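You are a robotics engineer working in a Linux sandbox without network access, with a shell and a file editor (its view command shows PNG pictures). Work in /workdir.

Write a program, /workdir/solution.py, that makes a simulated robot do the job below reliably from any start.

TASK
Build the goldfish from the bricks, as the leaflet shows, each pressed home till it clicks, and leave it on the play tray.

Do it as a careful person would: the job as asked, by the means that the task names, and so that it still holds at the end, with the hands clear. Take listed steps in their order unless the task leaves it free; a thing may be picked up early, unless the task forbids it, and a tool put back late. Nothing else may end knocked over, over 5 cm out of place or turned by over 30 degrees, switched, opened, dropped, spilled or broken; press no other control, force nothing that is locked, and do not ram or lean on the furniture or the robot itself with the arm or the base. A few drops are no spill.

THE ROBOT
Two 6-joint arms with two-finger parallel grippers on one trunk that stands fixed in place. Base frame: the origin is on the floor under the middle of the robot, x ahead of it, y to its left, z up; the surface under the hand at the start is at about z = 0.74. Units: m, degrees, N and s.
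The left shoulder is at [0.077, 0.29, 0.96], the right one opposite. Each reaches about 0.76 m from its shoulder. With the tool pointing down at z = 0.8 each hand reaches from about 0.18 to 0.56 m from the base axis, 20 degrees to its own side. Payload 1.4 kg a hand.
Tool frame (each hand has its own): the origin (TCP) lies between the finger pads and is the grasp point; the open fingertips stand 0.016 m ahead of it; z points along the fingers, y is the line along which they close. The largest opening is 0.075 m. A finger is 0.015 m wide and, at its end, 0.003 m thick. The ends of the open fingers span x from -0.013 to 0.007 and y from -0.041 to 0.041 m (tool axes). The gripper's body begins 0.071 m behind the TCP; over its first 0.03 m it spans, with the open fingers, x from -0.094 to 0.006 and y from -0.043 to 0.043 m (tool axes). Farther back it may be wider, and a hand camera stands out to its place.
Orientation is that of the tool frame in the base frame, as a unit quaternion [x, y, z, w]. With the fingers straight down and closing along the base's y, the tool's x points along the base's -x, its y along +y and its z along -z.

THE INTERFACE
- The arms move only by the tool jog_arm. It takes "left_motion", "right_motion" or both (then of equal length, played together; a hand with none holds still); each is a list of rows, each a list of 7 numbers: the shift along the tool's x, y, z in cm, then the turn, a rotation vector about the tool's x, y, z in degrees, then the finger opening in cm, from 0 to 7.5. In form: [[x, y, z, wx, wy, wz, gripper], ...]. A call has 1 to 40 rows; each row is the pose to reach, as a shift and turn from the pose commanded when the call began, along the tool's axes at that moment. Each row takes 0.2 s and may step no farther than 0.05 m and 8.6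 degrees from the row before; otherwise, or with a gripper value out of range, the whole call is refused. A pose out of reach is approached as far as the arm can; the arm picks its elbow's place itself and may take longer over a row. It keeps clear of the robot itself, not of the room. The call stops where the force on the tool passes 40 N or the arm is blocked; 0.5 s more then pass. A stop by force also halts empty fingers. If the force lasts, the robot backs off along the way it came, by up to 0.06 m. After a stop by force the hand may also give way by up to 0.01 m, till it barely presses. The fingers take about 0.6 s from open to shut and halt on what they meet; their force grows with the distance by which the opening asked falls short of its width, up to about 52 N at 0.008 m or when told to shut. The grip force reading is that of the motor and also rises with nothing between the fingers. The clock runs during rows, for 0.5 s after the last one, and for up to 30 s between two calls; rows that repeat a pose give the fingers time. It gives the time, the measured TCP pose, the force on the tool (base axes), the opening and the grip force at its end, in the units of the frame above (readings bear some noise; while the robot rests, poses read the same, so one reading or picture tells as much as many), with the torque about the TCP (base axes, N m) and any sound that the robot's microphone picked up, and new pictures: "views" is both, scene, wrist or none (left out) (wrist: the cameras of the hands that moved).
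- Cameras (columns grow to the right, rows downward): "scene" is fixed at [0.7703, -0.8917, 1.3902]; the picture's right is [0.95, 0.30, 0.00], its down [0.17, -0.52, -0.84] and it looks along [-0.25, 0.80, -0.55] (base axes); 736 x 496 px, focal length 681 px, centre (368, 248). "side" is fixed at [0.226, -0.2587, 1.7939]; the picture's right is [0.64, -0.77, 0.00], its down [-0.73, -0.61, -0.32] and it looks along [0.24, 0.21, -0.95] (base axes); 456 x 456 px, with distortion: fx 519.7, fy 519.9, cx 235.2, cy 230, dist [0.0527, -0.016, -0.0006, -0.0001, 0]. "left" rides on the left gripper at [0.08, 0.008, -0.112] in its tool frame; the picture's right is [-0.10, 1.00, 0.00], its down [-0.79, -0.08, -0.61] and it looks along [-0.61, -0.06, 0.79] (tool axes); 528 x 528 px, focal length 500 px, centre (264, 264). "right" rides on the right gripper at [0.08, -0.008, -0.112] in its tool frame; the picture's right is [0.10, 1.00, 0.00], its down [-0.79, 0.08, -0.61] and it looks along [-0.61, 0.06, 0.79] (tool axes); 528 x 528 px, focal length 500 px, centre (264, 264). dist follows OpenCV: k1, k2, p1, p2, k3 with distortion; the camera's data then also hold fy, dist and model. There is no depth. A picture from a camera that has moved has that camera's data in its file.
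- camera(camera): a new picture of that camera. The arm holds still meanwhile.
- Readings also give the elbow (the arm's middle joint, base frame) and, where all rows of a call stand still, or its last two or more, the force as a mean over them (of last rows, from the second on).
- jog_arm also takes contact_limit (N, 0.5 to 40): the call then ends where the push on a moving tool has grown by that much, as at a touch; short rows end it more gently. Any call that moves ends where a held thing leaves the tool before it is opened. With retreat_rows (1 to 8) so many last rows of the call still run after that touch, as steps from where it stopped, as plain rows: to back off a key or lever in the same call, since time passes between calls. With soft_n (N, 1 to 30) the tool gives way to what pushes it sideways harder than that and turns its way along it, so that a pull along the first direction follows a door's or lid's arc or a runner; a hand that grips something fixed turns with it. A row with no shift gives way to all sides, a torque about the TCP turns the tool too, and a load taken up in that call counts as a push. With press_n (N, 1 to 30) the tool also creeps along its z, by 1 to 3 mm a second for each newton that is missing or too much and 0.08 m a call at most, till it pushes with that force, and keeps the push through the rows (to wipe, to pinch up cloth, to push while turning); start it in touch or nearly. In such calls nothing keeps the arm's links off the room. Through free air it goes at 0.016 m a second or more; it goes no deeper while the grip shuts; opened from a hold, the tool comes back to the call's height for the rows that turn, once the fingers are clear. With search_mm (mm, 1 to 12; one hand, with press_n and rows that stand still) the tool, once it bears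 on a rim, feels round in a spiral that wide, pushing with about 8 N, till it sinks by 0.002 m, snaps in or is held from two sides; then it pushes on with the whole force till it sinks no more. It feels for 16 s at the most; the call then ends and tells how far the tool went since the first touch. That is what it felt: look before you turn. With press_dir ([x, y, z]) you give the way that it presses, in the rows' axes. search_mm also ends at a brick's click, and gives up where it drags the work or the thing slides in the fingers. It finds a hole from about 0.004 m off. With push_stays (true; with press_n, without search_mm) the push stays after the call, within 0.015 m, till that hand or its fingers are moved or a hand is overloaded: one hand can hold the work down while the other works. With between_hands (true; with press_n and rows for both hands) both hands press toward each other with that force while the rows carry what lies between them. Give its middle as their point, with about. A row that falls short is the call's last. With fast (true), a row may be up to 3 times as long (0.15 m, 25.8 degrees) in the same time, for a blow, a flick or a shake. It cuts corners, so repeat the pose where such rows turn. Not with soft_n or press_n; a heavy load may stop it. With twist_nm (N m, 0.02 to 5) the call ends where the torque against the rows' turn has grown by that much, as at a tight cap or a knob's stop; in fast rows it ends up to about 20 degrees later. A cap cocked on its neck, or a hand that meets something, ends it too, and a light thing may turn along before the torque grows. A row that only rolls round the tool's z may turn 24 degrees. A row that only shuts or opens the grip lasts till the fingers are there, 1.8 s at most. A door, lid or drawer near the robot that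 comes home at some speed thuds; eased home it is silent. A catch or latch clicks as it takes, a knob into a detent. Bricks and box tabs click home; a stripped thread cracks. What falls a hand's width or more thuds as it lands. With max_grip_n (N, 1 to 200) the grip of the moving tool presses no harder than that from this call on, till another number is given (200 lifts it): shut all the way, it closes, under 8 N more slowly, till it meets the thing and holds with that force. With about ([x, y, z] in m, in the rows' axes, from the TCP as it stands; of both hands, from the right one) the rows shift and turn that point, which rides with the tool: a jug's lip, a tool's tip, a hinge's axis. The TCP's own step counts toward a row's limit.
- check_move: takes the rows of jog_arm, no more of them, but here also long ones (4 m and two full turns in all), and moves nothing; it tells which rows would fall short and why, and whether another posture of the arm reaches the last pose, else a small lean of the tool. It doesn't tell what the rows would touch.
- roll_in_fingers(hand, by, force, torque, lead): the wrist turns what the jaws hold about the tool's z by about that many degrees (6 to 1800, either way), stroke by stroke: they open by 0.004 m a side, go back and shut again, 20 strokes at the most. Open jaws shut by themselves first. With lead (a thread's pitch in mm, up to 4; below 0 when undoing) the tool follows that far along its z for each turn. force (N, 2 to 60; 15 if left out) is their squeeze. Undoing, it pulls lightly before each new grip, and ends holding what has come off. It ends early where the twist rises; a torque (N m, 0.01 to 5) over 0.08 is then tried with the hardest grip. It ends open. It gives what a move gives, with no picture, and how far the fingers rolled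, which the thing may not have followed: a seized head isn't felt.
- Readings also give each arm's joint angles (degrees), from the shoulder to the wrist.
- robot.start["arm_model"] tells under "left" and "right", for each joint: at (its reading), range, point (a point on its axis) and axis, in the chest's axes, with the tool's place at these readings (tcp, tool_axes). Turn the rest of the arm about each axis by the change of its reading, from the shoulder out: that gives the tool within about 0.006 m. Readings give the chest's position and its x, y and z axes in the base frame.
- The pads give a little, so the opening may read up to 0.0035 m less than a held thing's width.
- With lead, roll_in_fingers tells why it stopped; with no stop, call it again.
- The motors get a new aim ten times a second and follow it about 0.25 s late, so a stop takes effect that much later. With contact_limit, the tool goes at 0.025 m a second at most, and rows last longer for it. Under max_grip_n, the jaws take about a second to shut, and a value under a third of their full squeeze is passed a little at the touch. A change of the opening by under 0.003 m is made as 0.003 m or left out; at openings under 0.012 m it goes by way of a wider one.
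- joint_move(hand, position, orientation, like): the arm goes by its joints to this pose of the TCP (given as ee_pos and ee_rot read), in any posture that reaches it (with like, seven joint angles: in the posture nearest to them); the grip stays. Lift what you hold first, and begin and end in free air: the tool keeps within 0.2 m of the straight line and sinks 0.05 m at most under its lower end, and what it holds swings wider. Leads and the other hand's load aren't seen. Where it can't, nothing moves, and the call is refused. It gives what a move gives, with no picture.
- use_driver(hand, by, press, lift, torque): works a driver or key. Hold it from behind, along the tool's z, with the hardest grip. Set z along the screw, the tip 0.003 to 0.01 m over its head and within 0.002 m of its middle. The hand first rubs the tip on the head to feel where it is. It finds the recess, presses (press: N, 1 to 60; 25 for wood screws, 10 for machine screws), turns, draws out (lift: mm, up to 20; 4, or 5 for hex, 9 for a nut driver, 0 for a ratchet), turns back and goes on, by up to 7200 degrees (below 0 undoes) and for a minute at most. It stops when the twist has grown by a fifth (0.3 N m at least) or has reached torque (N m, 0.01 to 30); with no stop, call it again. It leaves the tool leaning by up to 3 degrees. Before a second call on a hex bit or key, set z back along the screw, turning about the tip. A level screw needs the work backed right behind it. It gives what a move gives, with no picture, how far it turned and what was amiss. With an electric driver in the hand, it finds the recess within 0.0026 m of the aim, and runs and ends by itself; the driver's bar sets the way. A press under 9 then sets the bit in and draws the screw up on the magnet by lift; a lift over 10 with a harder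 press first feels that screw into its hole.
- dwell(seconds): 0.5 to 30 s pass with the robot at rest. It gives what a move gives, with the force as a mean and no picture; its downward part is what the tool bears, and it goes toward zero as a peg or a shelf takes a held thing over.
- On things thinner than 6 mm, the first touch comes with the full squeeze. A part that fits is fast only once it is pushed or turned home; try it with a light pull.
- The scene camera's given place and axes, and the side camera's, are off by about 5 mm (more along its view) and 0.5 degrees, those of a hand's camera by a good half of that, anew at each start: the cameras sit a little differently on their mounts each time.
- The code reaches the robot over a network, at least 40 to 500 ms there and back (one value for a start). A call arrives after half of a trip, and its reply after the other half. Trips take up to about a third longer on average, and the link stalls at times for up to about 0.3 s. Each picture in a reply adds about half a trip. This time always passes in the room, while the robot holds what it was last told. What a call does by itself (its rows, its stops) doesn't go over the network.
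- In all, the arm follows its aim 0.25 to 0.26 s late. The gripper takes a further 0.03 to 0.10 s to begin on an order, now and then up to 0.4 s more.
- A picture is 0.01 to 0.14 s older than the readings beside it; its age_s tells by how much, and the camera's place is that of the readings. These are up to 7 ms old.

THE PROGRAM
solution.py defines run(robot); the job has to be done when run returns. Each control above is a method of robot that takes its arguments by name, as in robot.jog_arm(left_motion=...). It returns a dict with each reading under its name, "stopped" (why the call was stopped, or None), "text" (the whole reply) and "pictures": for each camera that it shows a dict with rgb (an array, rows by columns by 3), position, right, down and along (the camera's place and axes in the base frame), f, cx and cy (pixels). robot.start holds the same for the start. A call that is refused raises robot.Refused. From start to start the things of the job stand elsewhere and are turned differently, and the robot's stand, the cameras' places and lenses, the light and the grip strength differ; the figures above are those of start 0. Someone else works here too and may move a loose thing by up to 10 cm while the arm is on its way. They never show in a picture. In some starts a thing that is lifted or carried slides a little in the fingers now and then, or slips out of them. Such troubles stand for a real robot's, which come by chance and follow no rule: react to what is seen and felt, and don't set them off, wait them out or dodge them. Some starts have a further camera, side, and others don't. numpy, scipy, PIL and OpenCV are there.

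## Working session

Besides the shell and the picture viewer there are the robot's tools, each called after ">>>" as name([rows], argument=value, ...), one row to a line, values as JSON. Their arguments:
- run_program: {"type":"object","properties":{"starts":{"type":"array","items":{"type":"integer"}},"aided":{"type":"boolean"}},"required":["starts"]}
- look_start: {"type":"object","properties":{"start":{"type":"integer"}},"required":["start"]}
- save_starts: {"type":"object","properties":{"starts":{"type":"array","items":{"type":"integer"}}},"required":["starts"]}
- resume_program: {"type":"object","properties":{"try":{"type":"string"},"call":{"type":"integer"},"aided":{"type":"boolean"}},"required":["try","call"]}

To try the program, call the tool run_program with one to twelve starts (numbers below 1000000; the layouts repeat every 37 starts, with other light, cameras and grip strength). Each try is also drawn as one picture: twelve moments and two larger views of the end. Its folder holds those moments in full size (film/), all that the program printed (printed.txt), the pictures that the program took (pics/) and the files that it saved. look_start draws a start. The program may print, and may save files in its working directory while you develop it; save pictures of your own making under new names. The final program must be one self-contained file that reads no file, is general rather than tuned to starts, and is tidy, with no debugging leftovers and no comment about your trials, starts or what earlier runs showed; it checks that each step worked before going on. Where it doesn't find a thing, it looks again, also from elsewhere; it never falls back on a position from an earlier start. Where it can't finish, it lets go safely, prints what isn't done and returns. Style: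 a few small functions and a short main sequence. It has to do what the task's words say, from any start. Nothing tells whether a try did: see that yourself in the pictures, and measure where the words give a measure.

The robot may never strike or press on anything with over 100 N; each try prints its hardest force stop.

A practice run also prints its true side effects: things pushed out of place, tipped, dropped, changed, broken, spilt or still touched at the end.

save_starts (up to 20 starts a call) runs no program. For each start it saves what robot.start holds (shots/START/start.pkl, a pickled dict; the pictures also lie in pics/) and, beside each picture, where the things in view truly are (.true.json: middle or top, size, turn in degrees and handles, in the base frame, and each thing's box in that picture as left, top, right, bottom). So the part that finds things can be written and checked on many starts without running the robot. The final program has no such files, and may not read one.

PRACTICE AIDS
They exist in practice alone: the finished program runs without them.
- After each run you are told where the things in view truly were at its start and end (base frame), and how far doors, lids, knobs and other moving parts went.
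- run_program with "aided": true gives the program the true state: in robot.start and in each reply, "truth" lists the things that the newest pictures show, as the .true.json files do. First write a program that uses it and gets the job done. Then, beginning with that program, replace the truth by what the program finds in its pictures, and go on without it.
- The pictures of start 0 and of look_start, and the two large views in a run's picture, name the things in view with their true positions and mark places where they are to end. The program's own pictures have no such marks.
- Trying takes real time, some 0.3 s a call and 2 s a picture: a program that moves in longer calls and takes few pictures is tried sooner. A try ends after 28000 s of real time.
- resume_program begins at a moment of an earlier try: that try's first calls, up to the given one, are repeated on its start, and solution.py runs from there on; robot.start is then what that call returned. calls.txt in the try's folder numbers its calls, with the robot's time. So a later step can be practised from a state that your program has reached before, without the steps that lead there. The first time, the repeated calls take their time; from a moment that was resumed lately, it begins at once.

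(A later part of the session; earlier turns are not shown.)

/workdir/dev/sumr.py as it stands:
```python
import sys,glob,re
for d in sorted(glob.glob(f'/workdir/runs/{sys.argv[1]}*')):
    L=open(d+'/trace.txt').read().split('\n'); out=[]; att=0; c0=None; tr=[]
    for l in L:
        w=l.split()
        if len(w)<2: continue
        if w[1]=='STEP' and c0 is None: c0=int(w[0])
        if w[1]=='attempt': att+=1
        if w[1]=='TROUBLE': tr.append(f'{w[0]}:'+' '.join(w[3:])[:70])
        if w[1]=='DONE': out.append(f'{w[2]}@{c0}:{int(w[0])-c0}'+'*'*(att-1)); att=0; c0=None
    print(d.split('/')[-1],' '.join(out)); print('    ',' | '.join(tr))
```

>>> run_program(starts=[29,408,409,412,413,415,420,425,427,430,431,443])

```text
start 29: the program ran to its end; ended at 955 s after 403 calls; force stops 1, the hardest at 40 N; side effects: none; picture: runs/017_start29/film.png
truly, at the start (base frame, m): play tray top [0.525, 0.013, 0.744], turned -93.0 degrees; blue base plate middle [0.458, 0.015, 0.749], turned 88.0 degrees; light blue two-by-three brick middle [0.612, 0.029, 0.756], turned -94.0 degrees; green round brick middle [0.42, -0.12, 0.756], turned -92.0 degrees; white two-by-four building plate middle [0.502, 0.277, 0.749], turned -90.0 degrees; green round plate middle [0.481, -0.127, 0.749], turned 89.0 degrees; orange two-by-four brick middle [0.562, 0.275, 0.756], turned 88.0 degrees; orange two-by-three brick middle [0.538, -0.198, 0.756], turned 90.0 degrees; yellow two-by-four building plate middle [0.475, -0.206, 0.749], turned 87.0 degrees; orange two-by-three building plate middle [0.616, 0.107, 0.749], turned -94.0 degrees; orange two-by-four building plate middle [0.624, 0.269, 0.749], turned -92.0 degrees; orange two-by-two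 brick middle [0.417, -0.187, 0.756], turned -96.0 degrees; orange two-by-two sloped brick middle [0.539, -0.131, 0.756], turned -95.0 degrees; red two-by-two sloped brick middle [0.5, 0.2, 0.756], turned 84.0 degrees; white one-by-two brick middle [0.433, 0.3, 0.756], turned -96.0 degrees; black round brick middle [0.429, 0.243, 0.756], turned 89.0 degrees
truly, at the end (base frame, m): play tray top [0.525, 0.013, 0.744], turned -93.0 degrees; blue base plate middle [0.455, 0.018, 0.749], turned 87.0 degrees; light blue two-by-three brick middle [0.455, 0.026, 0.762], turned 87.0 degrees; green round brick middle [0.452, -0.03, 0.762], turned 87.0 degrees; white two-by-four building plate middle [0.455, 0.018, 0.775], turned -93.0 degrees; green round plate middle [0.452, -0.03, 0.775], turned -3.0 degrees; orange two-by-four brick middle [0.453, -0.014, 0.788], turned -93.0 degrees; orange two-by-three brick middle [0.456, 0.042, 0.788], turned 87.0 degrees; yellow two-by-four building plate middle [0.455, 0.018, 0.801], turned 177.0 degrees; orange two-by-three building plate middle [0.457, 0.058, 0.8], turned 87.0 degrees; orange two-by-four building plate middle [0.452, -0.03, 0.801], turned 87.0 degrees; orange two-by-two brick middle [0.455, 0.018, 0.813], turned -93.0 degrees; orange two-by-two sloped brick middle [0.453, -0.014, 0.813], turned -93.0 degrees; red two-by-two sloped brick middle [0.451, -0.046, 0.813], turned 87.0 degrees; white one-by-two brick middle [0.456, 0.042, 0.813], turned 177.0 degrees; black round brick middle [0.465, 0.057, 0.813], turned -166.0 degrees
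Setback: the green 2x2 round plate isn't where it was
Setback: the base plate has moved
Setback: the left arm was stopped: stopped in row 3 (left hand): the force on the tool passed its limit at 40 N (the readings are from after the stop); the commanded pose is now the measured one
The goldfish is built.
real time 1736 in calls 1594 calls 404 pictures 297 clock 955.2
BUILT 17

start 408: the program ran to its end; ended at 1431 s after 569 calls; force stops 0; side effects: none; picture: runs/017_start408/film.png
truly, at the start (base frame, m): play tray top [0.518, 0.089, 0.744], turned 88.0 degrees; blue base plate middle [0.585, 0.088, 0.749], turned -91.0 degrees; light blue two-by-three brick middle [0.431, 0.071, 0.756], turned 87.0 degrees; green round brick middle [0.621, 0.224, 0.756], turned 89.0 degrees; white two-by-four building plate middle [0.546, -0.174, 0.749], turned 91.0 degrees; green round plate middle [0.559, 0.23, 0.749], turned -90.0 degrees; orange two-by-four brick middle [0.486, -0.174, 0.756], turned -91.0 degrees; orange two-by-three brick middle [0.5, 0.3, 0.756], turned -89.0 degrees; yellow two-by-four building plate middle [0.563, 0.309, 0.749], turned -92.0 degrees; orange two-by-three building plate middle [0.428, -0.006, 0.749], turned 87.0 degrees; orange two-by-four building plate middle [0.423, -0.168, 0.749], turned 89.0 degrees; orange two-by-two brick middle [0.622, 0.291, 0.756], turned 85.0 degrees; orange two-by-two sloped brick middle [0.5, 0.233, 0.756], turned 86.0 degrees; red two-by-two sloped brick middle [0.547, -0.097, 0.756], turned -95.0 degrees; white one-by-two brick middle [0.616, -0.196, 0.756], turned 85.0 degrees; black round brick middle [0.618, -0.139, 0.756], turned -90.0 degrees
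truly, at the end (base frame, m): play tray top [0.519, 0.089, 0.744], turned 88.0 degrees; blue base plate middle [0.505, 0.131, 0.749], turned -114.0 degrees; light blue two-by-three brick middle [0.508, 0.139, 0.762], turned 66.0 degrees; green round brick middle [0.486, 0.087, 0.762], turned 66.0 degrees; white two-by-four building plate middle [0.505, 0.131, 0.775], turned -114.0 degrees; green round plate middle [0.486, 0.087, 0.775], turned -114.0 degrees; orange two-by-four brick middle [0.492, 0.102, 0.788], turned -114.0 degrees; orange two-by-three brick middle [0.515, 0.153, 0.788], turned -114.0 degrees; yellow two-by-four building plate middle [0.505, 0.131, 0.801], turned 156.0 degrees; orange two-by-three building plate middle [0.521, 0.168, 0.8], turned 66.0 degrees; orange two-by-four building plate middle [0.486, 0.087, 0.801], turned -114.0 degrees; orange two-by-two brick middle [0.505, 0.131, 0.813], turned -24.0 degrees; orange two-by-two sloped brick middle [0.492, 0.102, 0.813], turned -114.0 degrees; red two-by-two sloped brick middle [0.479, 0.073, 0.813], turned 66.0 degrees; white one-by-two brick middle [0.515, 0.153, 0.813], turned -24.0 degrees; black round brick middle [0.514, 0.171, 0.813], turned -144.0 degrees
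Setback: the seat isn't to be made out
Setback: the orange 2x2 sloped brick isn't where it was
Setback: the black 1x1 round brick isn't where it was
Setback: the black 1x1 round brick wasn't gripped squarely
Setback: the black 1x1 round brick wasn't gripped squarely
All bricks are in place, but 2 of them weren't heard to click.
real time 2474 in calls 2315 calls 570 pictures 403 clock 1430.7
BUILT 17

start 409: the program ran to its end; ended at 1506 s after 536 calls; force stops 1, the hardest at 67 N; side effects: none; picture: runs/017_start409/film.png
truly, at the start (base frame, m): play tray top [0.501, -0.027, 0.744], turned 94.0 degrees; blue base plate middle [0.567, -0.02, 0.749], turned -84.0 degrees; light blue two-by-three brick middle [0.417, -0.054, 0.756], turned 94.0 degrees; green round brick middle [0.588, 0.119, 0.756], turned 96.0 degrees; white two-by-four building plate middle [0.558, -0.285, 0.749], turned 98.0 degrees; green round plate middle [0.526, 0.118, 0.749], turned -84.0 degrees; orange two-by-four brick middle [0.498, -0.291, 0.756], turned -84.0 degrees; orange two-by-three brick middle [0.46, 0.181, 0.756], turned -83.0 degrees; yellow two-by-four building plate middle [0.521, 0.197, 0.749], turned -85.0 degrees; orange two-by-three building plate middle [0.422, -0.131, 0.749], turned 94.0 degrees; orange two-by-four building plate middle [0.436, -0.293, 0.749], turned 95.0 degrees; orange two-by-two brick middle [0.582, 0.185, 0.756], turned 92.0 degrees; orange two-by-two sloped brick middle [0.467, 0.115, 0.756], turned 93.0 degrees; red two-by-two sloped brick middle [0.55, -0.209, 0.756], turned -88.0 degrees; white one-by-two brick middle [0.63, -0.299, 0.756], turned 91.0 degrees; black round brick middle [0.626, -0.242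, 0.756], turned -83.0 degrees
truly, at the end (base frame, m): play tray top [0.501, -0.026, 0.744], turned 94.0 degrees; blue base plate middle [0.477, -0.033, 0.749], turned -79.0 degrees; light blue two-by-three brick middle [0.479, -0.041, 0.762], turned 101.0 degrees; green round brick middle [0.468, 0.014, 0.762], turned 11.0 degrees; white two-by-four building plate middle [0.477, -0.033, 0.775], turned -79.0 degrees; green round plate middle [0.468, 0.014, 0.775], turned -169.0 degrees; orange two-by-four brick middle [0.471, -0.002, 0.788], turned -79.0 degrees; orange two-by-three brick middle [0.482, -0.057, 0.788], turned -79.0 degrees; yellow two-by-four building plate middle [0.477, -0.033, 0.801], turned -169.0 degrees; orange two-by-three building plate middle [0.485, -0.073, 0.8], turned 101.0 degrees; orange two-by-four building plate middle [0.467, 0.014, 0.801], turned -79.0 degrees; orange two-by-two brick middle [0.477, -0.033, 0.813], turned 11.0 degrees; orange two-by-two sloped brick middle [0.471, -0.002, 0.813], turned 101.0 degrees; red two-by-two sloped brick middle [0.464, 0.03, 0.813], turned -79.0 degrees; white one-by-two brick middle [0.481, -0.057, 0.813], turned -169.0 degrees; black round brick middle [0.492, -0.254, 0.756], turned -132.0 degrees
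Setback: the right arm was stopped: stopped in row 2 (right hand): the force on the tool passed its limit at 67 N (the readings are from after the stop); the commanded pose is now the measured one
Setback: the base plate isn't where it was
Setback: the black 1x1 round brick didn't go onto its studs
Setback: the black 1x1 round brick wasn't gripped squarely
Setback: the black 1x1 round brick wasn't gripped squarely
Setback: the black 1x1 round brick wasn't gripped squarely
Setback: the black 1x1 round brick wasn't gripped squarely
Not done; still to be fitted: black 1x1 round brick, red 2x3 sloped brick, orange 2x2 sloped brick
real time 2916 in calls 2739 calls 537 pictures 397 clock 1506.0
BUILT 14

start 412: the program ran to its end; ended at 541 s after 184 calls; force stops 0; side effects: none; picture: runs/017_start412/film.png
truly, at the start (base frame, m): play tray top [0.525, 0.019, 0.744], turned 101.0 degrees; blue base plate middle [0.59, 0.032, 0.749], turned -78.0 degrees; light blue two-by-three brick middle [0.444, -0.018, 0.756], turned 100.0 degrees; green round brick middle [0.595, 0.173, 0.756], turned 102.0 degrees; white two-by-four building plate middle [0.61, -0.232, 0.749], turned 104.0 degrees; green round plate middle [0.534, 0.165, 0.749], turned -77.0 degrees; orange two-by-four brick middle [0.551, -0.245, 0.756], turned -78.0 degrees; orange two-by-three brick middle [0.461, 0.22, 0.756], turned -76.0 degrees; yellow two-by-four building plate middle [0.521, 0.243, 0.749], turned -79.0 degrees; orange two-by-three building plate middle [0.458, -0.094, 0.749], turned 100.0 degrees; orange two-by-four building plate middle [0.489, -0.253, 0.749], turned 101.0 degrees; orange two-by-two brick middle [0.582, 0.238, 0.756], turned 98.0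 degrees; orange two-by-two sloped brick middle [0.476, 0.155, 0.756], turned 99.0 degrees; red two-by-two sloped brick middle [0.594, -0.157, 0.756], turned -82.0 degrees; white one-by-two brick middle [0.683, -0.238, 0.756], turned 98.0 degrees; black round brick middle [0.673, -0.182, 0.756], turned -77.0 degrees
truly, at the end (base frame, m): play tray top [0.525, 0.019, 0.744], turned 101.0 degrees; blue base plate middle [0.499, -0.038, 0.755], turned -60.0 degrees; light blue two-by-three brick middle [0.496, -0.031, 0.767], turned 120.0 degrees; green round brick middle [0.524, -0.079, 0.767], turned 120.0 degrees; white two-by-four building plate middle [0.502, -0.037, 0.78], turned 120.0 degrees; green round plate middle [0.525, -0.079, 0.78], turned 30.0 degrees; orange two-by-four brick middle [0.519, -0.064, 0.793], turned -60.0 degrees; orange two-by-three brick middle [0.491, -0.015, 0.793], turned -60.0 degrees; yellow two-by-four building plate middle [0.504, -0.035, 0.806], turned -150.0 degrees; orange two-by-three building plate middle [0.459, -0.094, 0.749], turned 100.0 degrees; orange two-by-four building plate middle [0.528, -0.077, 0.807], turned 120.0 degrees; orange two-by-two brick middle [0.582, 0.238, 0.756], turned 98.0 degrees; orange two-by-two sloped brick middle [0.476, 0.155, 0.756], turned 99.0 degrees; red two-by-two sloped brick middle [0.594, -0.157, 0.756], turned -82.0 degrees; white one-by-two brick middle [0.683, -0.238, 0.756], turned 98.0 degrees; black round brick middle [0.673, -0.182, 0.756], turned -77.0 degrees
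Setback: the base plate isn't where it was
Setback: the base plate isn't to be seen
Setback: the orange 2x4 plate can't be gripped where it lies
Setback: the orange 2x4 plate can't be gripped where it lies
Not done; still to be fitted: orange 2x4 plate, orange 2x3 plate, orange 2x2 sloped brick, orange 2x2 brick, red 2x2 sloped brick, white 1x2 brick, black 1x1 round brick, black 1x1 round brick, red 2x3 sloped brick, orange 2x2 sloped brick
real time 1070 in calls 963 calls 185 pictures 145 clock 540.8
BUILT 7

start 413: the program ran to its end; ended at 1373 s after 594 calls; force stops 0; side effects: none; picture: runs/017_start413/film.png
truly, at the start (base frame, m): play tray top [0.513, 0.015, 0.744], turned 84.0 degrees; blue base plate middle [0.58, 0.009, 0.749], turned -95.0 degrees; light blue two-by-three brick middle [0.426, 0.003, 0.756], turned 84.0 degrees; green round brick middle [0.625, 0.143, 0.756], turned 86.0 degrees; white two-by-four building plate middle [0.524, -0.25, 0.749], turned 87.0 degrees; green round plate middle [0.564, 0.153, 0.749], turned -94.0 degrees; orange two-by-four brick middle [0.464, -0.245, 0.756], turned -94.0 degrees; orange two-by-three brick middle [0.51, 0.226, 0.756], turned -93.0 degrees; yellow two-by-four building plate middle [0.573, 0.231, 0.749], turned -95.0 degrees; orange two-by-three building plate middle [0.418, -0.074, 0.749], turned 83.0 degrees; orange two-by-four building plate middle [0.402, -0.236, 0.749], turned 85.0 degrees; orange two-by-two brick middle [0.631, 0.209, 0.756], turned 82.0 degrees; orange two-by-two sloped brick middle [0.506, 0.16, 0.756], turned 83.0 degrees; red two-by-two sloped brick middle [0.53, -0.173, 0.756], turned -98.0 degrees; white one-by-two brick middle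 [0.592, -0.276, 0.756], turned 81.0 degrees; black round brick middle [0.598, -0.22, 0.756], turned -94.0 degrees
truly, at the end (base frame, m): play tray top [0.514, 0.015, 0.744], turned 84.0 degrees; blue base plate middle [0.51, -0.05, 0.749], turned -88.0 degrees; light blue two-by-three brick middle [0.51, -0.058, 0.762], turned 92.0 degrees; green round brick middle [0.508, -0.002, 0.762], turned 2.0 degrees; white two-by-four building plate middle [0.51, -0.05, 0.775], turned 92.0 degrees; green round plate middle [0.508, -0.002, 0.775], turned -88.0 degrees; orange two-by-four brick middle [0.509, -0.018, 0.788], turned -88.0 degrees; orange two-by-three brick middle [0.511, -0.074, 0.788], turned -88.0 degrees; yellow two-by-four building plate middle [0.51, -0.051, 0.801], turned 2.0 degrees; orange two-by-three building plate middle [0.512, -0.09, 0.8], turned 92.0 degrees; orange two-by-four building plate middle [0.508, -0.003, 0.801], turned 92.0 degrees; orange two-by-two brick middle [0.51, -0.05, 0.813], turned 92.0 degrees; orange two-by-two sloped brick middle [0.509, -0.018, 0.813], turned 92.0 degrees; red two-by-two sloped brick middle [0.507, 0.014, 0.814], turned -88.0 degrees; white one-by-two brick middle [0.511, -0.075, 0.813], turned -178.0 degrees; black round brick middle [0.52, -0.09, 0.813], turned 56.0 degrees
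Setback: the white 2x4 plate didn't go onto its studs
Setback: the black 1x1 round brick wasn't gripped squarely
The goldfish is built.
real time 2753 in calls 2569 calls 595 pictures 463 clock 1372.6
BUILT 17

start 415: the program ran to its end; ended at 755 s after 322 calls; force stops 0; side effects: none; picture: runs/017_start415/film.png
truly, at the start (base frame, m): play tray top [0.486, 0.087, 0.744], turned -83.0 degrees; blue base plate middle [0.42, 0.077, 0.749], turned 99.0 degrees; light blue two-by-three brick middle [0.568, 0.119, 0.756], turned -83.0 degrees; green round brick middle [0.407, -0.063, 0.756], turned -81.0 degrees; white two-by-four building plate middle [0.415, 0.343, 0.749], turned -79.0 degrees; green round plate middle [0.468, -0.058, 0.749], turned 99.0 degrees; orange two-by-four brick middle [0.475, 0.352, 0.756], turned 99.0 degrees; orange two-by-three brick middle [0.538, -0.118, 0.756], turned 100.0 degrees; yellow two-by-four building plate middle [0.477, -0.137, 0.749], turned 98.0 degrees; orange two-by-three building plate middle [0.559, 0.196, 0.749], turned -83.0 degrees; orange two-by-four building plate middle [0.537, 0.357, 0.749], turned -82.0 degrees; orange two-by-two brick middle [0.416, -0.129, 0.756], turned -85.0 degrees; orange two-by-two sloped brick middle [0.526, -0.052, 0.756], turned -84.0 degrees; red two-by-two sloped brick middle [0.427, 0.266, 0.756], turned 95.0 degrees; white one-by-two brick middle [0.343, 0.353, 0.756], turned -86.0 degrees; black round brick middle [0.35, 0.296, 0.756], turned 100.0 degrees
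truly, at the end (base frame, m): play tray top [0.486, 0.087, 0.744], turned -83.0 degrees; blue base plate middle [0.416, 0.079, 0.749], turned 98.0 degrees; light blue two-by-three brick middle [0.417, 0.071, 0.762], turned -82.0 degrees; green round brick middle [0.409, 0.126, 0.762], turned -82.0 degrees; white two-by-four building plate middle [0.416, 0.079, 0.775], turned 98.0 degrees; green round plate middle [0.409, 0.126, 0.775], turned -172.0 degrees; orange two-by-four brick middle [0.411, 0.111, 0.788], turned 98.0 degrees; orange two-by-three brick middle [0.419, 0.055, 0.788], turned 98.0 degrees; yellow two-by-four building plate middle [0.416, 0.079, 0.801], turned -172.0 degrees; orange two-by-three building plate middle [0.421, 0.039, 0.8], turned -82.0 degrees; orange two-by-four building plate middle [0.409, 0.126, 0.8], turned 98.0 degrees; orange two-by-two brick middle [0.416, 0.079, 0.813], turned -82.0 degrees; orange two-by-two sloped brick middle [0.527, -0.052, 0.756], turned -84.0 degrees; red two-by-two sloped brick middle [0.407, 0.142, 0.813], turned -82.0 degrees; white one-by-two brick middle [0.419, 0.055, 0.813], turned -172.0 degrees; black round brick middle [0.33, 0.308, 0.756], turned 100.0 degrees
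Setback: the black 1x1 round brick wasn't gripped squarely
Setback: the black 1x1 round brick wasn't gripped squarely
Setback: the black 1x1 round brick wasn't gripped squarely
Setback: the left arm didn't get where it was sent
Not done; still to be fitted: black 1x1 round brick, red 2x3 sloped brick, orange 2x2 sloped brick
real time 1380 in calls 1282 calls 323 pictures 221 clock 754.7
BUILT 14

start 420: the program ran to its end; ended at 1058 s after 402 calls; force stops 0; side effects: none; picture: runs/017_start420/film.png
truly, at the start (base frame, m): play tray top [0.547, -0.023, 0.744], turned -86.0 degrees; blue base plate middle [0.481, -0.029, 0.749], turned 95.0 degrees; light blue two-by-three brick middle [0.631, 0.004, 0.756], turned -87.0 degrees; green round brick middle [0.459, -0.168, 0.756], turned -85.0 degrees; white two-by-four building plate middle [0.492, 0.236, 0.749], turned -83.0 degrees; green round plate middle [0.521, -0.167, 0.749], turned 96.0 degrees; orange two-by-four brick middle [0.552, 0.241, 0.756], turned 95.0 degrees; orange two-by-three brick middle [0.587, -0.231, 0.756], turned 97.0 degrees; yellow two-by-four building plate middle [0.525, -0.247, 0.749], turned 94.0 degrees; orange two-by-three building plate middle [0.626, 0.081, 0.749], turned -87.0 degrees; orange two-by-four building plate middle [0.614, 0.243, 0.749], turned -85.0 degrees; orange two-by-two brick middle [0.465, -0.234, 0.756], turned -89.0 degrees; orange two-by-two sloped brick middle [0.58, -0.165, 0.756], turned -88.0 degrees; red two-by-two sloped brick middle [0.499, 0.159, 0.756], turned 91.0 degrees; white one-by-two brick middle [0.42, 0.25, 0.756], turned -89.0 degrees; black round brick middle [0.424, 0.193, 0.756], turned 96.0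 degrees
truly, at the end (base frame, m): play tray top [0.547, -0.023, 0.744], turned -86.0 degrees; blue base plate middle [0.477, -0.028, 0.749], turned 94.0 degrees; light blue two-by-three brick middle [0.476, -0.02, 0.762], turned -86.0 degrees; green round brick middle [0.481, -0.076, 0.762], turned 94.0 degrees; white two-by-four building plate middle [0.477, -0.028, 0.775], turned -86.0 degrees; green round plate middle [0.481, -0.076, 0.775], turned 94.0 degrees; orange two-by-four brick middle [0.479, -0.06, 0.788], turned 94.0 degrees; orange two-by-three brick middle [0.475, -0.004, 0.788], turned 94.0 degrees; yellow two-by-four building plate middle [0.477, -0.028, 0.8], turned -176.0 degrees; orange two-by-three building plate middle [0.474, 0.012, 0.801], turned -86.0 degrees; orange two-by-four building plate middle [0.48, -0.076, 0.8], turned -86.0 degrees; orange two-by-two brick middle [0.477, -0.028, 0.813], turned -86.0 degrees; orange two-by-two sloped brick middle [0.479, -0.06, 0.813], turned -86.0 degrees; red two-by-two sloped brick middle [0.482, -0.092, 0.813], turned 94.0 degrees; white one-by-two brick middle [0.475, -0.004, 0.813], turned -176.0 degrees; black round brick middle [0.421, 0.189, 0.756], turned 96.0 degrees
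Setback: the orange 2x2 brick isn't where it was
Setback: the black 1x1 round brick wasn't gripped squarely
Setback: the black 1x1 round brick wasn't gripped squarely
Setback: the black 1x1 round brick wasn't gripped squarely
Setback: the black 1x1 round brick wasn't gripped squarely
Not done; still to be fitted: black 1x1 round brick, black 1x1 round brick, red 2x3 sloped brick, orange 2x2 sloped brick
real time 1738 in calls 1607 calls 403 pictures 271 clock 1058.0
BUILT 13

start 425: the program ran to its end; ended at 1159 s after 440 calls; force stops 0; side effects: none; picture: runs/017_start425/film.png
truly, at the start (base frame, m): play tray top [0.517, 0.003, 0.744], turned 91.0 degrees; blue base plate middle [0.584, 0.005, 0.749], turned -88.0 degrees; light blue two-by-three brick middle [0.432, -0.019, 0.756], turned 90.0 degrees; green round brick middle [0.614, 0.143, 0.756], turned 92.0 degrees; white two-by-four building plate middle [0.557, -0.259, 0.749], turned 94.0 degrees; green round plate middle [0.552, 0.145, 0.749], turned -88.0 degrees; orange two-by-four brick middle [0.497, -0.261, 0.756], turned -88.0 degrees; orange two-by-three brick middle [0.49, 0.213, 0.756], turned -86.0 degrees; yellow two-by-four building plate middle [0.553, 0.225, 0.749], turned -89.0 degrees; orange two-by-three building plate middle [0.432, -0.096, 0.749], turned 90.0 degrees; orange two-by-four building plate middle [0.434, -0.258, 0.749], turned 91.0 degrees; orange two-by-two brick middle [0.612, 0.209, 0.756], turned 88.0 degrees; orange two-by-two sloped brick middle [0.493, 0.146, 0.756], turned 89.0 degrees; red two-by-two sloped brick middle [0.554, -0.182, 0.756], turned -92.0 degrees; white one-by-two brick middle [0.627, -0.278, 0.756], turned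 88.0 degrees; black round brick middle [0.627, -0.22, 0.756], turned -87.0 degrees
truly, at the end (base frame, m): play tray top [0.516, 0.004, 0.744], turned 91.0 degrees; blue base plate middle [0.482, 0.026, 0.749], turned -108.0 degrees; light blue two-by-three brick middle [0.485, 0.034, 0.762], turned 72.0 degrees; green round brick middle [0.467, -0.02, 0.762], turned 72.0 degrees; white two-by-four building plate middle [0.482, 0.026, 0.775], turned 72.0 degrees; green round plate middle [0.467, -0.02, 0.775], turned -108.0 degrees; orange two-by-four brick middle [0.472, -0.004, 0.788], turned -108.0 degrees; orange two-by-three brick middle [0.49, 0.049, 0.788], turned -108.0 degrees; yellow two-by-four building plate middle [0.482, 0.026, 0.801], turned 162.0 degrees; orange two-by-three building plate middle [0.495, 0.064, 0.801], turned 71.0 degrees; orange two-by-four building plate middle [0.467, -0.02, 0.8], turned 72.0 degrees; orange two-by-two brick middle [0.482, 0.026, 0.813], turned -18.0 degrees; orange two-by-two sloped brick middle [0.492, 0.147, 0.756], turned 89.0 degrees; red two-by-two sloped brick middle [0.462, -0.035, 0.813], turned 72.0 degrees; white one-by-two brick middle [0.49, 0.049, 0.813], turned 161.0 degrees; black round brick middle [0.387, 0.1, 0.756], turned -172.0 degrees
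Setback: the orange 2x2 brick isn't where it was
Setback: the black 1x1 round brick wasn't gripped squarely
Setback: the black 1x1 round brick wasn't gripped squarely
Setback: the black 1x1 round brick wasn't gripped squarely
Setback: the black 1x1 round brick wasn't gripped squarely
Not done; still to be fitted: black 1x1 round brick, red 2x3 sloped brick, orange 2x2 sloped brick
real time 2019 in calls 1892 calls 441 pictures 290 clock 1159.3
BUILT 14

start 427: the program ran to its end; ended at 28 s after 20 calls; force stops 0; side effects: none; picture: runs/017_start427/film.png
truly, at the start (base frame, m): play tray top [0.52, -0.093, 0.744], turned -110.0 degrees; blue base plate middle [0.457, -0.072, 0.749], turned 72.0 degrees; light blue two-by-three brick middle [0.608, -0.102, 0.756], turned -110.0 degrees; green round brick middle [0.381, -0.191, 0.756], turned -108.0 degrees; white two-by-four building plate middle [0.573, 0.167, 0.749], turned -106.0 degrees; green round plate middle [0.438, -0.214, 0.749], turned 72.0 degrees; orange two-by-four brick middle [0.63, 0.148, 0.756], turned 72.0 degrees; orange two-by-three brick middle [0.473, -0.299, 0.756], turned 73.0 degrees; yellow two-by-four building plate middle [0.41, -0.289, 0.749], turned 71.0 degrees; orange two-by-three building plate middle [0.634, -0.029, 0.749], turned -110.0 degrees; orange two-by-four building plate middle [0.688, 0.124, 0.749], turned -109.0 degrees; orange two-by-two brick middle [0.36, -0.253, 0.756], turned -112.0 degrees; orange two-by-two sloped brick middle [0.493, -0.235, 0.756], turned -111.0 degrees; red two-by-two sloped brick middle [0.549, 0.094, 0.756], turned 68.0 degrees; white one-by-two brick middle [0.513, 0.209, 0.756], turned -113.0 degrees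; black round brick middle [0.494, 0.155, 0.756], turned 73.0 degrees
truly, at the end (base frame, m): play tray top [0.52, -0.093, 0.744], turned -110.0 degrees; blue base plate middle [0.457, -0.072, 0.749], turned 72.0 degrees; light blue two-by-three brick middle [0.608, -0.102, 0.756], turned -110.0 degrees; green round brick middle [0.381, -0.191, 0.756], turned -108.0 degrees; white two-by-four building plate middle [0.573, 0.167, 0.749], turned -106.0 degrees; green round plate middle [0.438, -0.214, 0.749], turned 72.0 degrees; orange two-by-four brick middle [0.63, 0.148, 0.756], turned 72.0 degrees; orange two-by-three brick middle [0.473, -0.299, 0.756], turned 73.0 degrees; yellow two-by-four building plate middle [0.41, -0.289, 0.749], turned 71.0 degrees; orange two-by-three building plate middle [0.634, -0.029, 0.749], turned -110.0 degrees; orange two-by-four building plate middle [0.688, 0.124, 0.749], turned -109.0 degrees; orange two-by-two brick middle [0.36, -0.253, 0.756], turned -112.0 degrees; orange two-by-two sloped brick middle [0.493, -0.235, 0.756], turned -111.0 degrees; red two-by-two sloped brick middle [0.549, 0.094, 0.756], turned 68.0 degrees; white one-by-two brick middle [0.513, 0.209, 0.756], turned -113.0 degrees; black round brick middle [0.494, 0.155, 0.756], turned 73.0 degrees
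Setback: the tray with the base plate isn't to be seen
Setback: the tray with the base plate isn't to be seen
Setback: the tray with the base plate isn't to be seen
Setback: the tray with the base plate isn't to be seen
Not done; still to be fitted: green 2x2 round brick, light blue 2x3 brick, green 2x2 round plate, white 2x4 plate, orange 2x4 brick, orange 2x3 brick, yellow 2x4 plate, orange 2x4 plate, orange 2x3 plate, orange 2x2 sloped brick, orange 2x2 brick, red 2x2 sloped brick, white 1x2 brick, black 1x1 round brick, black 1x1 round brick, red 2x3 sloped brick, orange 2x2 sloped brick
real time 37 in calls 26 calls 21 pictures 16 clock None
BUILT None

start 430: the program ran to its end; ended at 24 s after 20 calls; force stops 0; side effects: none; picture: runs/017_start430/film.png
truly, at the start (base frame, m): play tray top [0.461, 0.013, 0.744], turned -83.0 degrees; blue base plate middle [0.395, 0.004, 0.749], turned 98.0 degrees; light blue two-by-three brick middle [0.544, 0.044, 0.756], turned -84.0 degrees; green round brick middle [0.38, -0.136, 0.756], turned -82.0 degrees; white two-by-four building plate middle [0.392, 0.269, 0.749], turned -80.0 degrees; green round plate middle [0.442, -0.132, 0.749], turned 99.0 degrees; orange two-by-four brick middle [0.452, 0.278, 0.756], turned 98.0 degrees; orange two-by-three brick middle [0.511, -0.192, 0.756], turned 100.0 degrees; yellow two-by-four building plate middle [0.45, -0.211, 0.749], turned 97.0 degrees; orange two-by-three building plate middle [0.534, 0.121, 0.749], turned -84.0 degrees; orange two-by-four building plate middle [0.514, 0.282, 0.749], turned -82.0 degrees; orange two-by-two brick middle [0.389, -0.202, 0.756], turned -86.0 degrees; orange two-by-two sloped brick middle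 [0.5, -0.126, 0.756], turned -85.0 degrees; red two-by-two sloped brick middle [0.404, 0.193, 0.756], turned 94.0 degrees; white one-by-two brick middle [0.32, 0.28, 0.756], turned -86.0 degrees; black round brick middle [0.326, 0.223, 0.756], turned 99.0 degrees
truly, at the end (base frame, m): play tray top [0.461, 0.013, 0.744], turned -83.0 degrees; blue base plate middle [0.395, 0.004, 0.749], turned 98.0 degrees; light blue two-by-three brick middle [0.544, 0.044, 0.756], turned -84.0 degrees; green round brick middle [0.38, -0.136, 0.756], turned -82.0 degrees; white two-by-four building plate middle [0.392, 0.269, 0.749], turned -80.0 degrees; green round plate middle [0.442, -0.132, 0.749], turned 99.0 degrees; orange two-by-four brick middle [0.452, 0.278, 0.756], turned 98.0 degrees; orange two-by-three brick middle [0.511, -0.192, 0.756], turned 100.0 degrees; yellow two-by-four building plate middle [0.45, -0.211, 0.749], turned 97.0 degrees; orange two-by-three building plate middle [0.534, 0.121, 0.749], turned -84.0 degrees; orange two-by-four building plate middle [0.514, 0.282, 0.749], turned -82.0 degrees; orange two-by-two brick middle [0.389, -0.202, 0.756], turned -86.0 degrees; orange two-by-two sloped brick middle [0.5, -0.126, 0.756], turned -85.0 degrees; red two-by-two sloped brick middle [0.404, 0.193, 0.756], turned 94.0 degrees; white one-by-two brick middle [0.32, 0.28, 0.756], turned -86.0 degrees; black round brick middle [0.326, 0.223, 0.756], turned 99.0 degrees
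Setback: the tray with the base plate isn't to be seen
Setback: the tray with the base plate isn't to be seen
Setback: the tray with the base plate isn't to be seen
Setback: the tray with the base plate isn't to be seen
Not done; still to be fitted: green 2x2 round brick, light blue 2x3 brick, green 2x2 round plate, white 2x4 plate, orange 2x4 brick, orange 2x3 brick, yellow 2x4 plate, orange 2x4 plate, orange 2x3 plate, orange 2x2 sloped brick, orange 2x2 brick, red 2x2 sloped brick, white 1x2 brick, black 1x1 round brick, black 1x1 round brick, red 2x3 sloped brick, orange 2x2 sloped brick
real time 28 in calls 24 calls 21 pictures 16 clock None
BUILT None

start 431: the program ran to its end; ended at 1117 s after 449 calls; force stops 1, the hardest at 40 N; side effects: none; picture: runs/017_start431/film.png
truly, at the start (base frame, m): play tray top [0.538, -0.104, 0.744], turned -78.0 degrees; blue base plate middle [0.472, -0.119, 0.749], turned 103.0 degrees; light blue two-by-three brick middle [0.617, -0.066, 0.756], turned -78.0 degrees; green round brick middle [0.471, -0.26, 0.756], turned -76.0 degrees; white two-by-four building plate middle [0.446, 0.145, 0.749], turned -75.0 degrees; green round plate middle [0.532, -0.25, 0.749], turned 104.0 degrees; orange two-by-four brick middle [0.504, 0.159, 0.756], turned 104.0 degrees; orange two-by-three brick middle [0.606, -0.304, 0.756], turned 105.0 degrees; yellow two-by-four building plate middle [0.547, -0.329, 0.749], turned 103.0 degrees; orange two-by-three building plate middle [0.601, 0.01, 0.749], turned -79.0 degrees; orange two-by-four building plate middle [0.566, 0.169, 0.749], turned -77.0 degrees; orange two-by-two brick middle [0.485, -0.325, 0.756], turned -80.0 degrees; orange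 two-by-two sloped brick middle [0.589, -0.239, 0.756], turned -79.0 degrees; red two-by-two sloped brick middle [0.464, 0.07, 0.756], turned 100.0 degrees; white one-by-two brick middle [0.373, 0.149, 0.756], turned -81.0 degrees; black round brick middle [0.385, 0.093, 0.756], turned 104.0 degrees
truly, at the end (base frame, m): play tray top [0.538, -0.104, 0.744], turned -78.0 degrees; blue base plate middle [0.474, -0.12, 0.749], turned 102.0 degrees; light blue two-by-three brick middle [0.475, -0.128, 0.762], turned 102.0 degrees; green round brick middle [0.463, -0.073, 0.762], turned -77.0 degrees; white two-by-four building plate middle [0.473, -0.12, 0.775], turned 102.0 degrees; green round plate middle [0.463, -0.073, 0.775], turned 13.0 degrees; orange two-by-four brick middle [0.466, -0.089, 0.788], turned 103.0 degrees; orange two-by-three brick middle [0.479, -0.144, 0.788], turned -78.0 degrees; yellow two-by-four building plate middle [0.473, -0.12, 0.801], turned -168.0 degrees; orange two-by-three building plate middle [0.482, -0.159, 0.8], turned 102.0 degrees; orange two-by-four building plate middle [0.463, -0.073, 0.801], turned -77.0 degrees; orange two-by-two brick middle [0.473, -0.12, 0.813], turned 102.0 degrees; orange two-by-two sloped brick middle [0.48, -0.152, 0.833], turned -77.0 degrees; red two-by-two sloped brick middle [0.459, -0.058, 0.814], turned -77.0 degrees; white one-by-two brick middle [0.479, -0.144, 0.813], turned 12.0 degrees; black round brick middle [0.474, -0.161, 0.813], turned 57.0 degrees
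Setback: the orange 2x2 sloped brick isn't where it was
Setback: the black 1x1 round brick wasn't gripped squarely
Setback: the right arm was stopped: stopped in row 1 (right hand): the force on the tool passed its limit at 40 N (the readings are from after the stop); the commanded pose is now the measured one
Setback: the fingers didn't get round the brick
The goldfish is built.
real time 1980 in calls 1833 calls 450 pictures 322 clock 1116.7
BUILT 17

start 443: the program ran to its end; ended at 188 s after 58 calls; force stops 0; side effects: none; picture: runs/017_start443/film.png
truly, at the start (base frame, m): play tray top [0.555, -0.005, 0.744], turned -89.0 degrees; blue base plate middle [0.489, -0.008, 0.749], turned 92.0 degrees; light blue two-by-three brick middle [0.641, 0.018, 0.756], turned -89.0 degrees; green round brick middle [0.461, -0.146, 0.756], turned -87.0 degrees; white two-by-four building plate middle [0.512, 0.256, 0.749], turned -86.0 degrees; green round plate middle [0.523, -0.148, 0.749], turned 93.0 degrees; orange two-by-four brick middle [0.572, 0.259, 0.756], turned 93.0 degrees; orange two-by-three brick middle [0.585, -0.214, 0.756], turned 94.0 degrees; yellow two-by-four building plate middle [0.523, -0.227, 0.749], turned 92.0 degrees; orange two-by-three building plate middle [0.639, 0.095, 0.749], turned -90.0 degrees; orange two-by-four building plate middle [0.635, 0.257, 0.749], turned -88.0 degrees; orange two-by-two brick middle [0.463, -0.212, 0.756], turned -91.0 degrees; orange two-by-two sloped brick middle [0.581, -0.148, 0.756], turned -90.0 degrees; red two-by-two sloped brick middle [0.516, 0.179, 0.756], turned 89.0 degrees; white one-by-two brick middle [0.442, 0.274, 0.756], turned -92.0 degrees; black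 round brick middle [0.442, 0.217, 0.756], turned 94.0 degrees
truly, at the end (base frame, m): play tray top [0.555, -0.005, 0.744], turned -89.0 degrees; blue base plate middle [0.489, 0.02, 0.749], turned 90.0 degrees; light blue two-by-three brick middle [0.641, 0.018, 0.756], turned -89.0 degrees; green round brick middle [0.489, -0.028, 0.762], turned 91.0 degrees; white two-by-four building plate middle [0.512, 0.256, 0.749], turned -86.0 degrees; green round plate middle [0.523, -0.148, 0.749], turned 93.0 degrees; orange two-by-four brick middle [0.572, 0.259, 0.756], turned 93.0 degrees; orange two-by-three brick middle [0.585, -0.214, 0.756], turned 94.0 degrees; yellow two-by-four building plate middle [0.523, -0.227, 0.749], turned 92.0 degrees; orange two-by-three building plate middle [0.639, 0.095, 0.749], turned -90.0 degrees; orange two-by-four building plate middle [0.635, 0.257, 0.749], turned -88.0 degrees; orange two-by-two brick middle [0.463, -0.212, 0.756], turned -91.0 degrees; orange two-by-two sloped brick middle [0.581, -0.148, 0.756], turned -90.0 degrees; red two-by-two sloped brick middle [0.516, 0.179, 0.756], turned 89.0 degrees; white one-by-two brick middle [0.442, 0.274, 0.756], turned -92.0 degrees; black round brick middle [0.442, 0.217, 0.756], turned 94.0 degrees
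Setback: the light blue 2x3 brick can't be gripped where it lies
Setback: the light blue 2x3 brick can't be gripped where it lies
Setback: the light blue 2x3 brick can't be gripped where it lies
Setback: the light blue 2x3 brick can't be gripped where it lies
Not done; still to be fitted: light blue 2x3 brick, green 2x2 round plate, white 2x4 plate, orange 2x4 brick, orange 2x3 brick, yellow 2x4 plate, orange 2x4 plate, orange 2x3 plate, orange 2x2 sloped brick, orange 2x2 brick, red 2x2 sloped brick, white 1x2 brick, black 1x1 round brick, black 1x1 round brick, red 2x3 sloped brick, orange 2x2 sloped brick
real time 296 in calls 247 calls 59 pictures 43 clock 188.2
BUILT 1
```

```bash
cd /workdir && cp -r src dev/src_017 && python dev/sumr.py 017 | cut -c1-420; head -8 runs/017_start427/trace.txt runs/017_start430/trace.txt; grep -h " tray \|find_model" runs/017_*/trace.txt | awk '$1<6' | cut -c1-80
```

```text
017_start29 1@14:15 2@29:28 3@57:21 4@78:35* 5@113:19 6@132:14 7@146:23 8@169:26 9@195:23 10@218:17 11@235:12 12@247:24 13@271:32* 14@303:24 15@327:39 16@366:21 17@387:15
     59:see_brick the green 2x2 round plate isn't where it was | 91:look the base plate has moved | 333:play the left arm was stopped: stopped in row 3 (left hand): the force
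017_start408 1@23:31 2@54:15 3@69:15 4@84:27 5@111:30 6@141:17 7@158:18 8@176:33 9@209:15 10@224:44* 11@268:23 12@291:25 13@316:34 14@350:29 15@379:116 16@495:14 17@509:59
     32:find_seat the seat isn't to be made out | 225:see_brick the orange 2x2 sloped brick isn't where it was | 382:see_brick the black 1x1 round brick isn't where it was | 416:take the black 1x1 round brick wasn't gripped squarely | 441:take the black 1x1 round brick wasn't gripped squarely
017_start409 1@23:19 2@42:17 3@59:18 4@77:28* 5@105:15 6@120:29* 7@149:27* 8@176:19 9@195:19 10@214:17 11@231:26* 12@257:33 13@290:39* 14@329:103*******
     100:look the base plate has moved | 101:play the right arm was stopped: stopped in row 2 (right hand): the for | 287:see_model the base plate isn't where it was | 408:add_brick the black 1x1 round brick didn't go onto its studs | 462:take the black 1x1 round brick wasn't gripped squarely | 485:take the black 1x1 round brick wasn't gripped squarely | 508:take the black 1x1 round brick wasn't gripped squarely | 53
017_start412 1@24:16 2@40:16 3@56:13 4@69:26 5@95:17 6@112:15 7@127:15
     160:see_model the base plate isn't where it was | 175:free_hand the base plate isn't to be seen | 180:rescue_route the orange 2x4 plate can't be gripped where it lies | 183:rescue_route the orange 2x4 plate can't be gripped where it lies
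017_start413 1@23:26 2@49:27* 3@76:12 4@88:134************* 5@222:15 6@237:33 7@270:29 8@299:17* 9@316:14 10@330:28 11@358:23 12@381:33 13@414:22 14@436:14 15@450:79* 16@529:42** 17@571:22
     154:add_brick the white 2x4 plate didn't go onto its studs | 477:take the black 1x1 round brick wasn't gripped squarely
017_start415 1@16:20* 2@36:15 3@51:15 4@66:16 5@82:15 6@97:16 7@113:14 8@127:17 9@144:17 10@161:23 11@184:16 12@200:15 13@215:16 14@231:18
     269:take the black 1x1 round brick wasn't gripped squarely | 293:take the black 1x1 round brick wasn't gripped squarely | 316:take the black 1x1 round brick wasn't gripped squarely | 320:travel the left arm didn't get where it was sent
017_start420 1@17:13 2@30:28 3@58:13 4@71:24* 5@95:18 6@113:20 7@133:22 8@155:30 9@185:28 10@213:16 11@229:25 12@254:40** 13@294:15
     230:see_brick the orange 2x2 brick isn't where it was | 328:take the black 1x1 round brick wasn't gripped squarely | 351:take the black 1x1 round brick wasn't gripped squarely | 374:take the black 1x1 round brick wasn't gripped squarely | 398:take the black 1x1 round brick wasn't gripped squarely
017_start425 1@25:17 2@42:23 3@65:25 4@90:25 5@115:16 6@131:16 7@147:17 8@164:15 9@179:16 10@195:15 11@210:34 12@244:16 13@260:38 14@298:36
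     105:look the base plate has moved | 212:see_brick the orange 2x2 brick isn't where it was | 288:see_model the base plate isn't where it was | 364:take the black 1x1 round brick wasn't gripped squarely | 388:take the black 1x1 round brick wasn't gripped squarely | 412:take the black 1x1 round brick wasn't gripped squarely | 436:take the black 1x1 round brick wasn't gripped squarely
017_start427 
     5:prepare the tray with the base plate isn't to be seen | 10:prepare the tray with the base plate isn't to be seen | 15:prepare the tray with the base plate isn't to be seen | 20:prepare the tray with the base plate isn't to be seen
017_start430 
     5:prepare the tray with the base plate isn't to be seen | 10:prepare the tray with the base plate isn't to be seen | 15:prepare the tray with the base plate isn't to be seen | 20:prepare the tray with the base plate isn't to be seen
017_start431 1@12:16 2@28:22 3@50:11 4@61:25 5@86:19 6@105:28 7@133:11 8@144:24 9@168:26 10@194:20 11@214:13 12@227:35 13@262:32* 14@294:21 15@315:62 16@377:46 17@423:25
     196:see_brick the orange 2x2 sloped brick isn't where it was | 335:take the black 1x1 round brick wasn't gripped squarely | 351:play the right arm was stopped: stopped in row 1 (right hand): the for | 395:straddle the fingers didn't get round the brick
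017_start443 1@15:16
     31:rescue_route the light blue 2x3 brick can't be gripped where it lies | 34:rescue_route the light blue 2x3 brick can't be gripped where it lies | 45:rescue_route the light blue 2x3 brick can't be gripped where it lies | 57:rescue_route the light blue 2x3 brick can't be gripped where it lies
==> runs/017_start427/trace.txt <==
0 mount [  82.5    10.1  -112.73  -28.59  -31.32   91.83] 0.84
2 mount [  82.55   10.22 -112.71  -28.58  -31.38   91.85] 0.87
2 mount [  77.13   -8.35 -109.22  -30.63  -27.63   81.15] 0.84
4 mount [  77.15   -8.39 -109.27  -30.64  -27.64   81.11] 0.89
5 tray [ 656. -156.  744. -123.    0.] 0.43
5 find_model [ 850.5 -152.7  738.    51.4    1.1] 0.19
5 TROUBLE in prepare the tray with the base plate isn't to be seen
5 mount [  82.5    10.1  -112.73  -28.59  -31.32   91.83] 0.84

==> runs/017_start430/trace.txt <==
0 mount [  78.31    7.62 -109.72  -28.33  -31.3    91.96] 0.86
2 mount [  78.36    7.57 -109.7   -28.36  -31.32   91.94] 0.89
2 mount [  79.19   -8.23 -108.98  -30.2   -28.04   80.68] 0.86
4 mount [  79.24   -8.29 -108.94  -30.23  -28.08   80.6 ] 0.86
5 tray [464.  12. 744. -83.   0.] 0.53
5 find_model None 0.0
5 TROUBLE in prepare the tray with the base plate isn't to be seen
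5 mount [  78.31    7.62 -109.72  -28.33  -31.3    91.96] 0.86
5 tray [528.  24. 744. -93.   0.] 0.68
5 find_model [462.1  23.4 736.1  88.2   2.7] 0.37
5 tray [528.  80. 744. -92.   0.] 0.7
5 find_model [594.1  82.1 735.4  89.    2.1] 0.35
5 tray [500. -20. 744. -85.   0.] 0.73
5 find_model [565.9 -15.6 739.2  95.9   0.4] 0.43
5 tray [520.   4. 744. -79.   0.] 0.57
5 find_model [583.3  22.8 753.9 101.7   2.2] 0.44
5 tray [520.   8. 744. -96.   0.] 0.72
5 find_model [583.4  -1.9 752.4  84.7   1. ] 0.5
5 tray [480. 104. 744. -83.   0.] 0.68
5 find_model [413.5  90.4 740.   97.8   3. ] 0.45
5 tray [544. -16. 744. -86.   0.] 0.7
5 find_model [478.  -16.1 752.2  95.3   0.8] 0.51
5 tray [524.  -4. 744. -90.   0.] 0.7
5 find_model [584.3   6.2 754.2  91.6   1.4] 0.42
5 tray [ 656. -156.  744. -123.    0.] 0.43
5 find_model [ 850.5 -152.7  738.    51.4    1.1] 0.19
5 TROUBLE in prepare the tray with the base plate isn't to be seen
5 tray [464.  12. 744. -83.   0.] 0.53
5 find_model None 0.0
5 TROUBLE in prepare the tray with the base plate isn't to be seen
5 tray [ 540. -116.  744.  -78.    0.] 0.68
5 find_model [ 477.1 -122.2  750.8  103.4    2.5] 0.47
5 tray [564.  -8. 744. -88.   0.] 0.7
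5 find_model [499.2  -4.7 757.3  93.    1. ] 0.42
```

```bash
cd /workdir && for s in 415 420 425 409; do echo == $s; grep -A7 "take black" runs/017_start$s/trace.txt | grep "take\|straddled\|felt\|held" | sed 's/  */ /g; s/black 1x1 round brick//' | cut -c1-110; done
```

```text
== 415
231 take  left yaw 0 tilt -5 tip [0. 0. 7.52] at [359.3 252.7 744. 30.7 0. ]
233 straddled [ 0.99 1.35 1.4 1.52 -0.18 0.33]
235 held [1. 0.16 0.87 0.68 0.71 0.2 ] 0.51 0.0143
249 take  left yaw 0 tilt 2 tip [ 0. 0. 19.61] at [357.1 305.3 744. 59.8 0. ]
252 straddled [-0.03 0.66 5.04 1.51 0.13 0.05]
268 felt 0.0196
269 TROUBLE in take the  wasn't gripped squarely
273 take  left yaw -270 tilt 2 tip [ 0. 0. 19.61] at [351. 305.7 744. -30. 0. ]
276 straddled [ 1.52 1.5 3.11 1.48 0.34 -0.22]
292 felt 0.0196
293 TROUBLE in take the  wasn't gripped squarely
297 take  left yaw 0 tilt 2 tip [ 0. 0. 19.61] at [331.6 303.1 744. 60. 0. ]
299 straddled [-0.71 1.55 2.7 1.3 0.24 1.97]
315 felt 0.0196
316 TROUBLE in take the  wasn't gripped squarely
== 420
309 take  left yaw -30 tilt 2 tip [ 0. 0. 19.61] at [433.2 154.6 744. 0. 0. ]
311 straddled [ 0.85 0.96 0.75 0.14 -1.06 -5.05]
327 felt 0.0195
328 TROUBLE in take the  wasn't gripped squarely
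332 take  left yaw -30 tilt -5 tip [ 0. 0. 19.92] at [426.3 198.5 744. 0. 0. ]
334 straddled [ 1.86 -1.84 3.29 -0.55 -1.2 0.24]
350 felt 0.0195
351 TROUBLE in take the  wasn't gripped squarely
355 take  left yaw -30 tilt 2 tip [ 0. 0. 19.61] at [429.7 158.7 744. 0. 0. ]
357 straddled [ 0.84 -0. 3.34 0.1 -1.02 -2.32]
373 felt 0.0199
374 TROUBLE in take the  wasn't gripped squarely
378 take  left yaw -30 tilt -5 tip [ 0. 0. 19.92] at [424.8 195.9 744. 0.1 0. ]
381 straddled [-0.36 0.38 2.63 -0.19 -0.47 5.54]
397 felt 0.0195
398 TROUBLE in take the  wasn't gripped squarely
== 425
298 take  right yaw -60 tilt 30 tip [ 0. 0. 10.] at [ 627.1 -179.3 744. 90. 0. ]
303 straddled [ 0.27 0.14 -0.5 -0.03 -0.63 0.02]
305 held [ 0.01 -0. 0.19 0.07 0.17 0.12] 0.69 0.0144
309 take  left yaw 0 tilt -5 tip [0. 0. 7.52] at [ 420.8 46.8 744. -138.3 0. ]
312 straddled [-0.39 0.12 0.25 0.82 0.53 -1.76]
314 held [ 0.23 0.02 -0.3 0.72 -0.1 -1.83] 0.57 0.0144
334 take  right yaw -90 tilt 30 tip [ 0. 0. 10.] at [ 629.9 -224.5 744. 120.1 0. ]
337 straddled [-1.83 -0.09 -0.65 -0.21 -0.84 -0.02]
339 held [-0.06 2.08 -0.64 -0.22 0.33 0.02] 0.7 0.0144
343 take  left yaw -180 tilt 2 tip [ 0. 0. 19.61] at [420.8 47. 744. 41.1 0. ]
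347 straddled [2.2 0.86 0.16 0.42 0.19 0.73]
363 felt 0.0199
364 TROUBLE in take the  wasn't gripped squarely
368 take  left yaw 0 tilt 2 tip [ 0. 0. 19.61] at [401.3 71.7 744. 58.6 0. ]
371 straddled [-1.2 -0.31 3.17 0.52 1.48 0.69]
387 felt 0.0199
388 TROUBLE in take the  wasn't gripped squarely
392 take  left yaw -180 tilt 2 tip [ 0. 0. 19.61] at [397.1 72.3 744. 60. 0. ]
395 straddled [ 1.54 -1.5 4.19 -4.17 -1.01 0.02]
411 felt 0.0195
412 TROUBLE in take the  wasn't gripped squarely
416 take  left yaw 0 tilt -5 tip [ 0. 0. 19.92] at [396.4 82.7 744. 60. 0. ]
419 straddled [-1.58 0.01 2.3 3.41 1.4 0.3 ]
435 felt 0.0203
436 TROUBLE in take the  wasn't gripped squarely
== 409
329 take  right yaw -180 tilt 23 tip [ 0. 0. 13.34] at [ 630.3 -205.7 744. 180. 0. ]
333 straddled [ 1.26 1.32 1.57 -3.05 -1.08 -3.33]
335 held [-0.66 0.18 2.31 1.2 -1.57 -4.41] 0.67 0.0144
414 take  right yaw 0 tilt -5 tip [0. 0. 7.52] at [ 429.5 -154.1 744. -30.1 0. ]
417 straddled [-0.22 -0.72 1.27 -0.36 -0.75 0.1 ]
419 held [ 0.9 -0. 0.67 -0.44 1.12 0.13] 0.61 0.0144
432 take  right yaw 30 tilt 30 tip [ 0. 0. 10.] at [ 637.8 -249.9 744. -30. 0. ]
436 straddled [ 0.75 3.88 -1.1 0.24 -0.43 4.03]
438 held [1.24 0.94 0.69 0.38 0.3 3.52] 0.65 0.0144
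442 take  right yaw -180 tilt 2 tip [ 0. 0. 19.61] at [ 546.8 -264.8 744. 102. 0. ]
445 straddled [ 1.31 -0.35 1.12 -0.36 0.79 5.05]
461 felt 0.0198
462 TROUBLE in take the  wasn't gripped squarely
466 take  right yaw -180 tilt 2 tip [ 0. 0. 19.61] at [ 539. -272.1 744. -120. 0. ]
468 straddled [ 0.96 -0.09 0.63 0.23 -0.55 3.09]
484 felt 0.0198
485 TROUBLE in take the  wasn't gripped squarely
489 take  right yaw 0 tilt 2 tip [ 0. 0. 19.61] at [ 517.7 -259. 744. -89.8 0. ]
491 straddled [-1.06 -1.46 0.86 -0.89 0.61 3.23]
507 felt 0.0198
508 TROUBLE in take the  wasn't gripped squarely
512 take  right yaw 0 tilt -5 tip [ 0. 0. 19.92] at [ 508.5 -254.6 744. -90.2 0. ]
515 straddled [-0.88 0.12 1.75 -0.35 0.5 1.63]
531 felt 0.0198
532 TROUBLE in take the  wasn't gripped squarely
```

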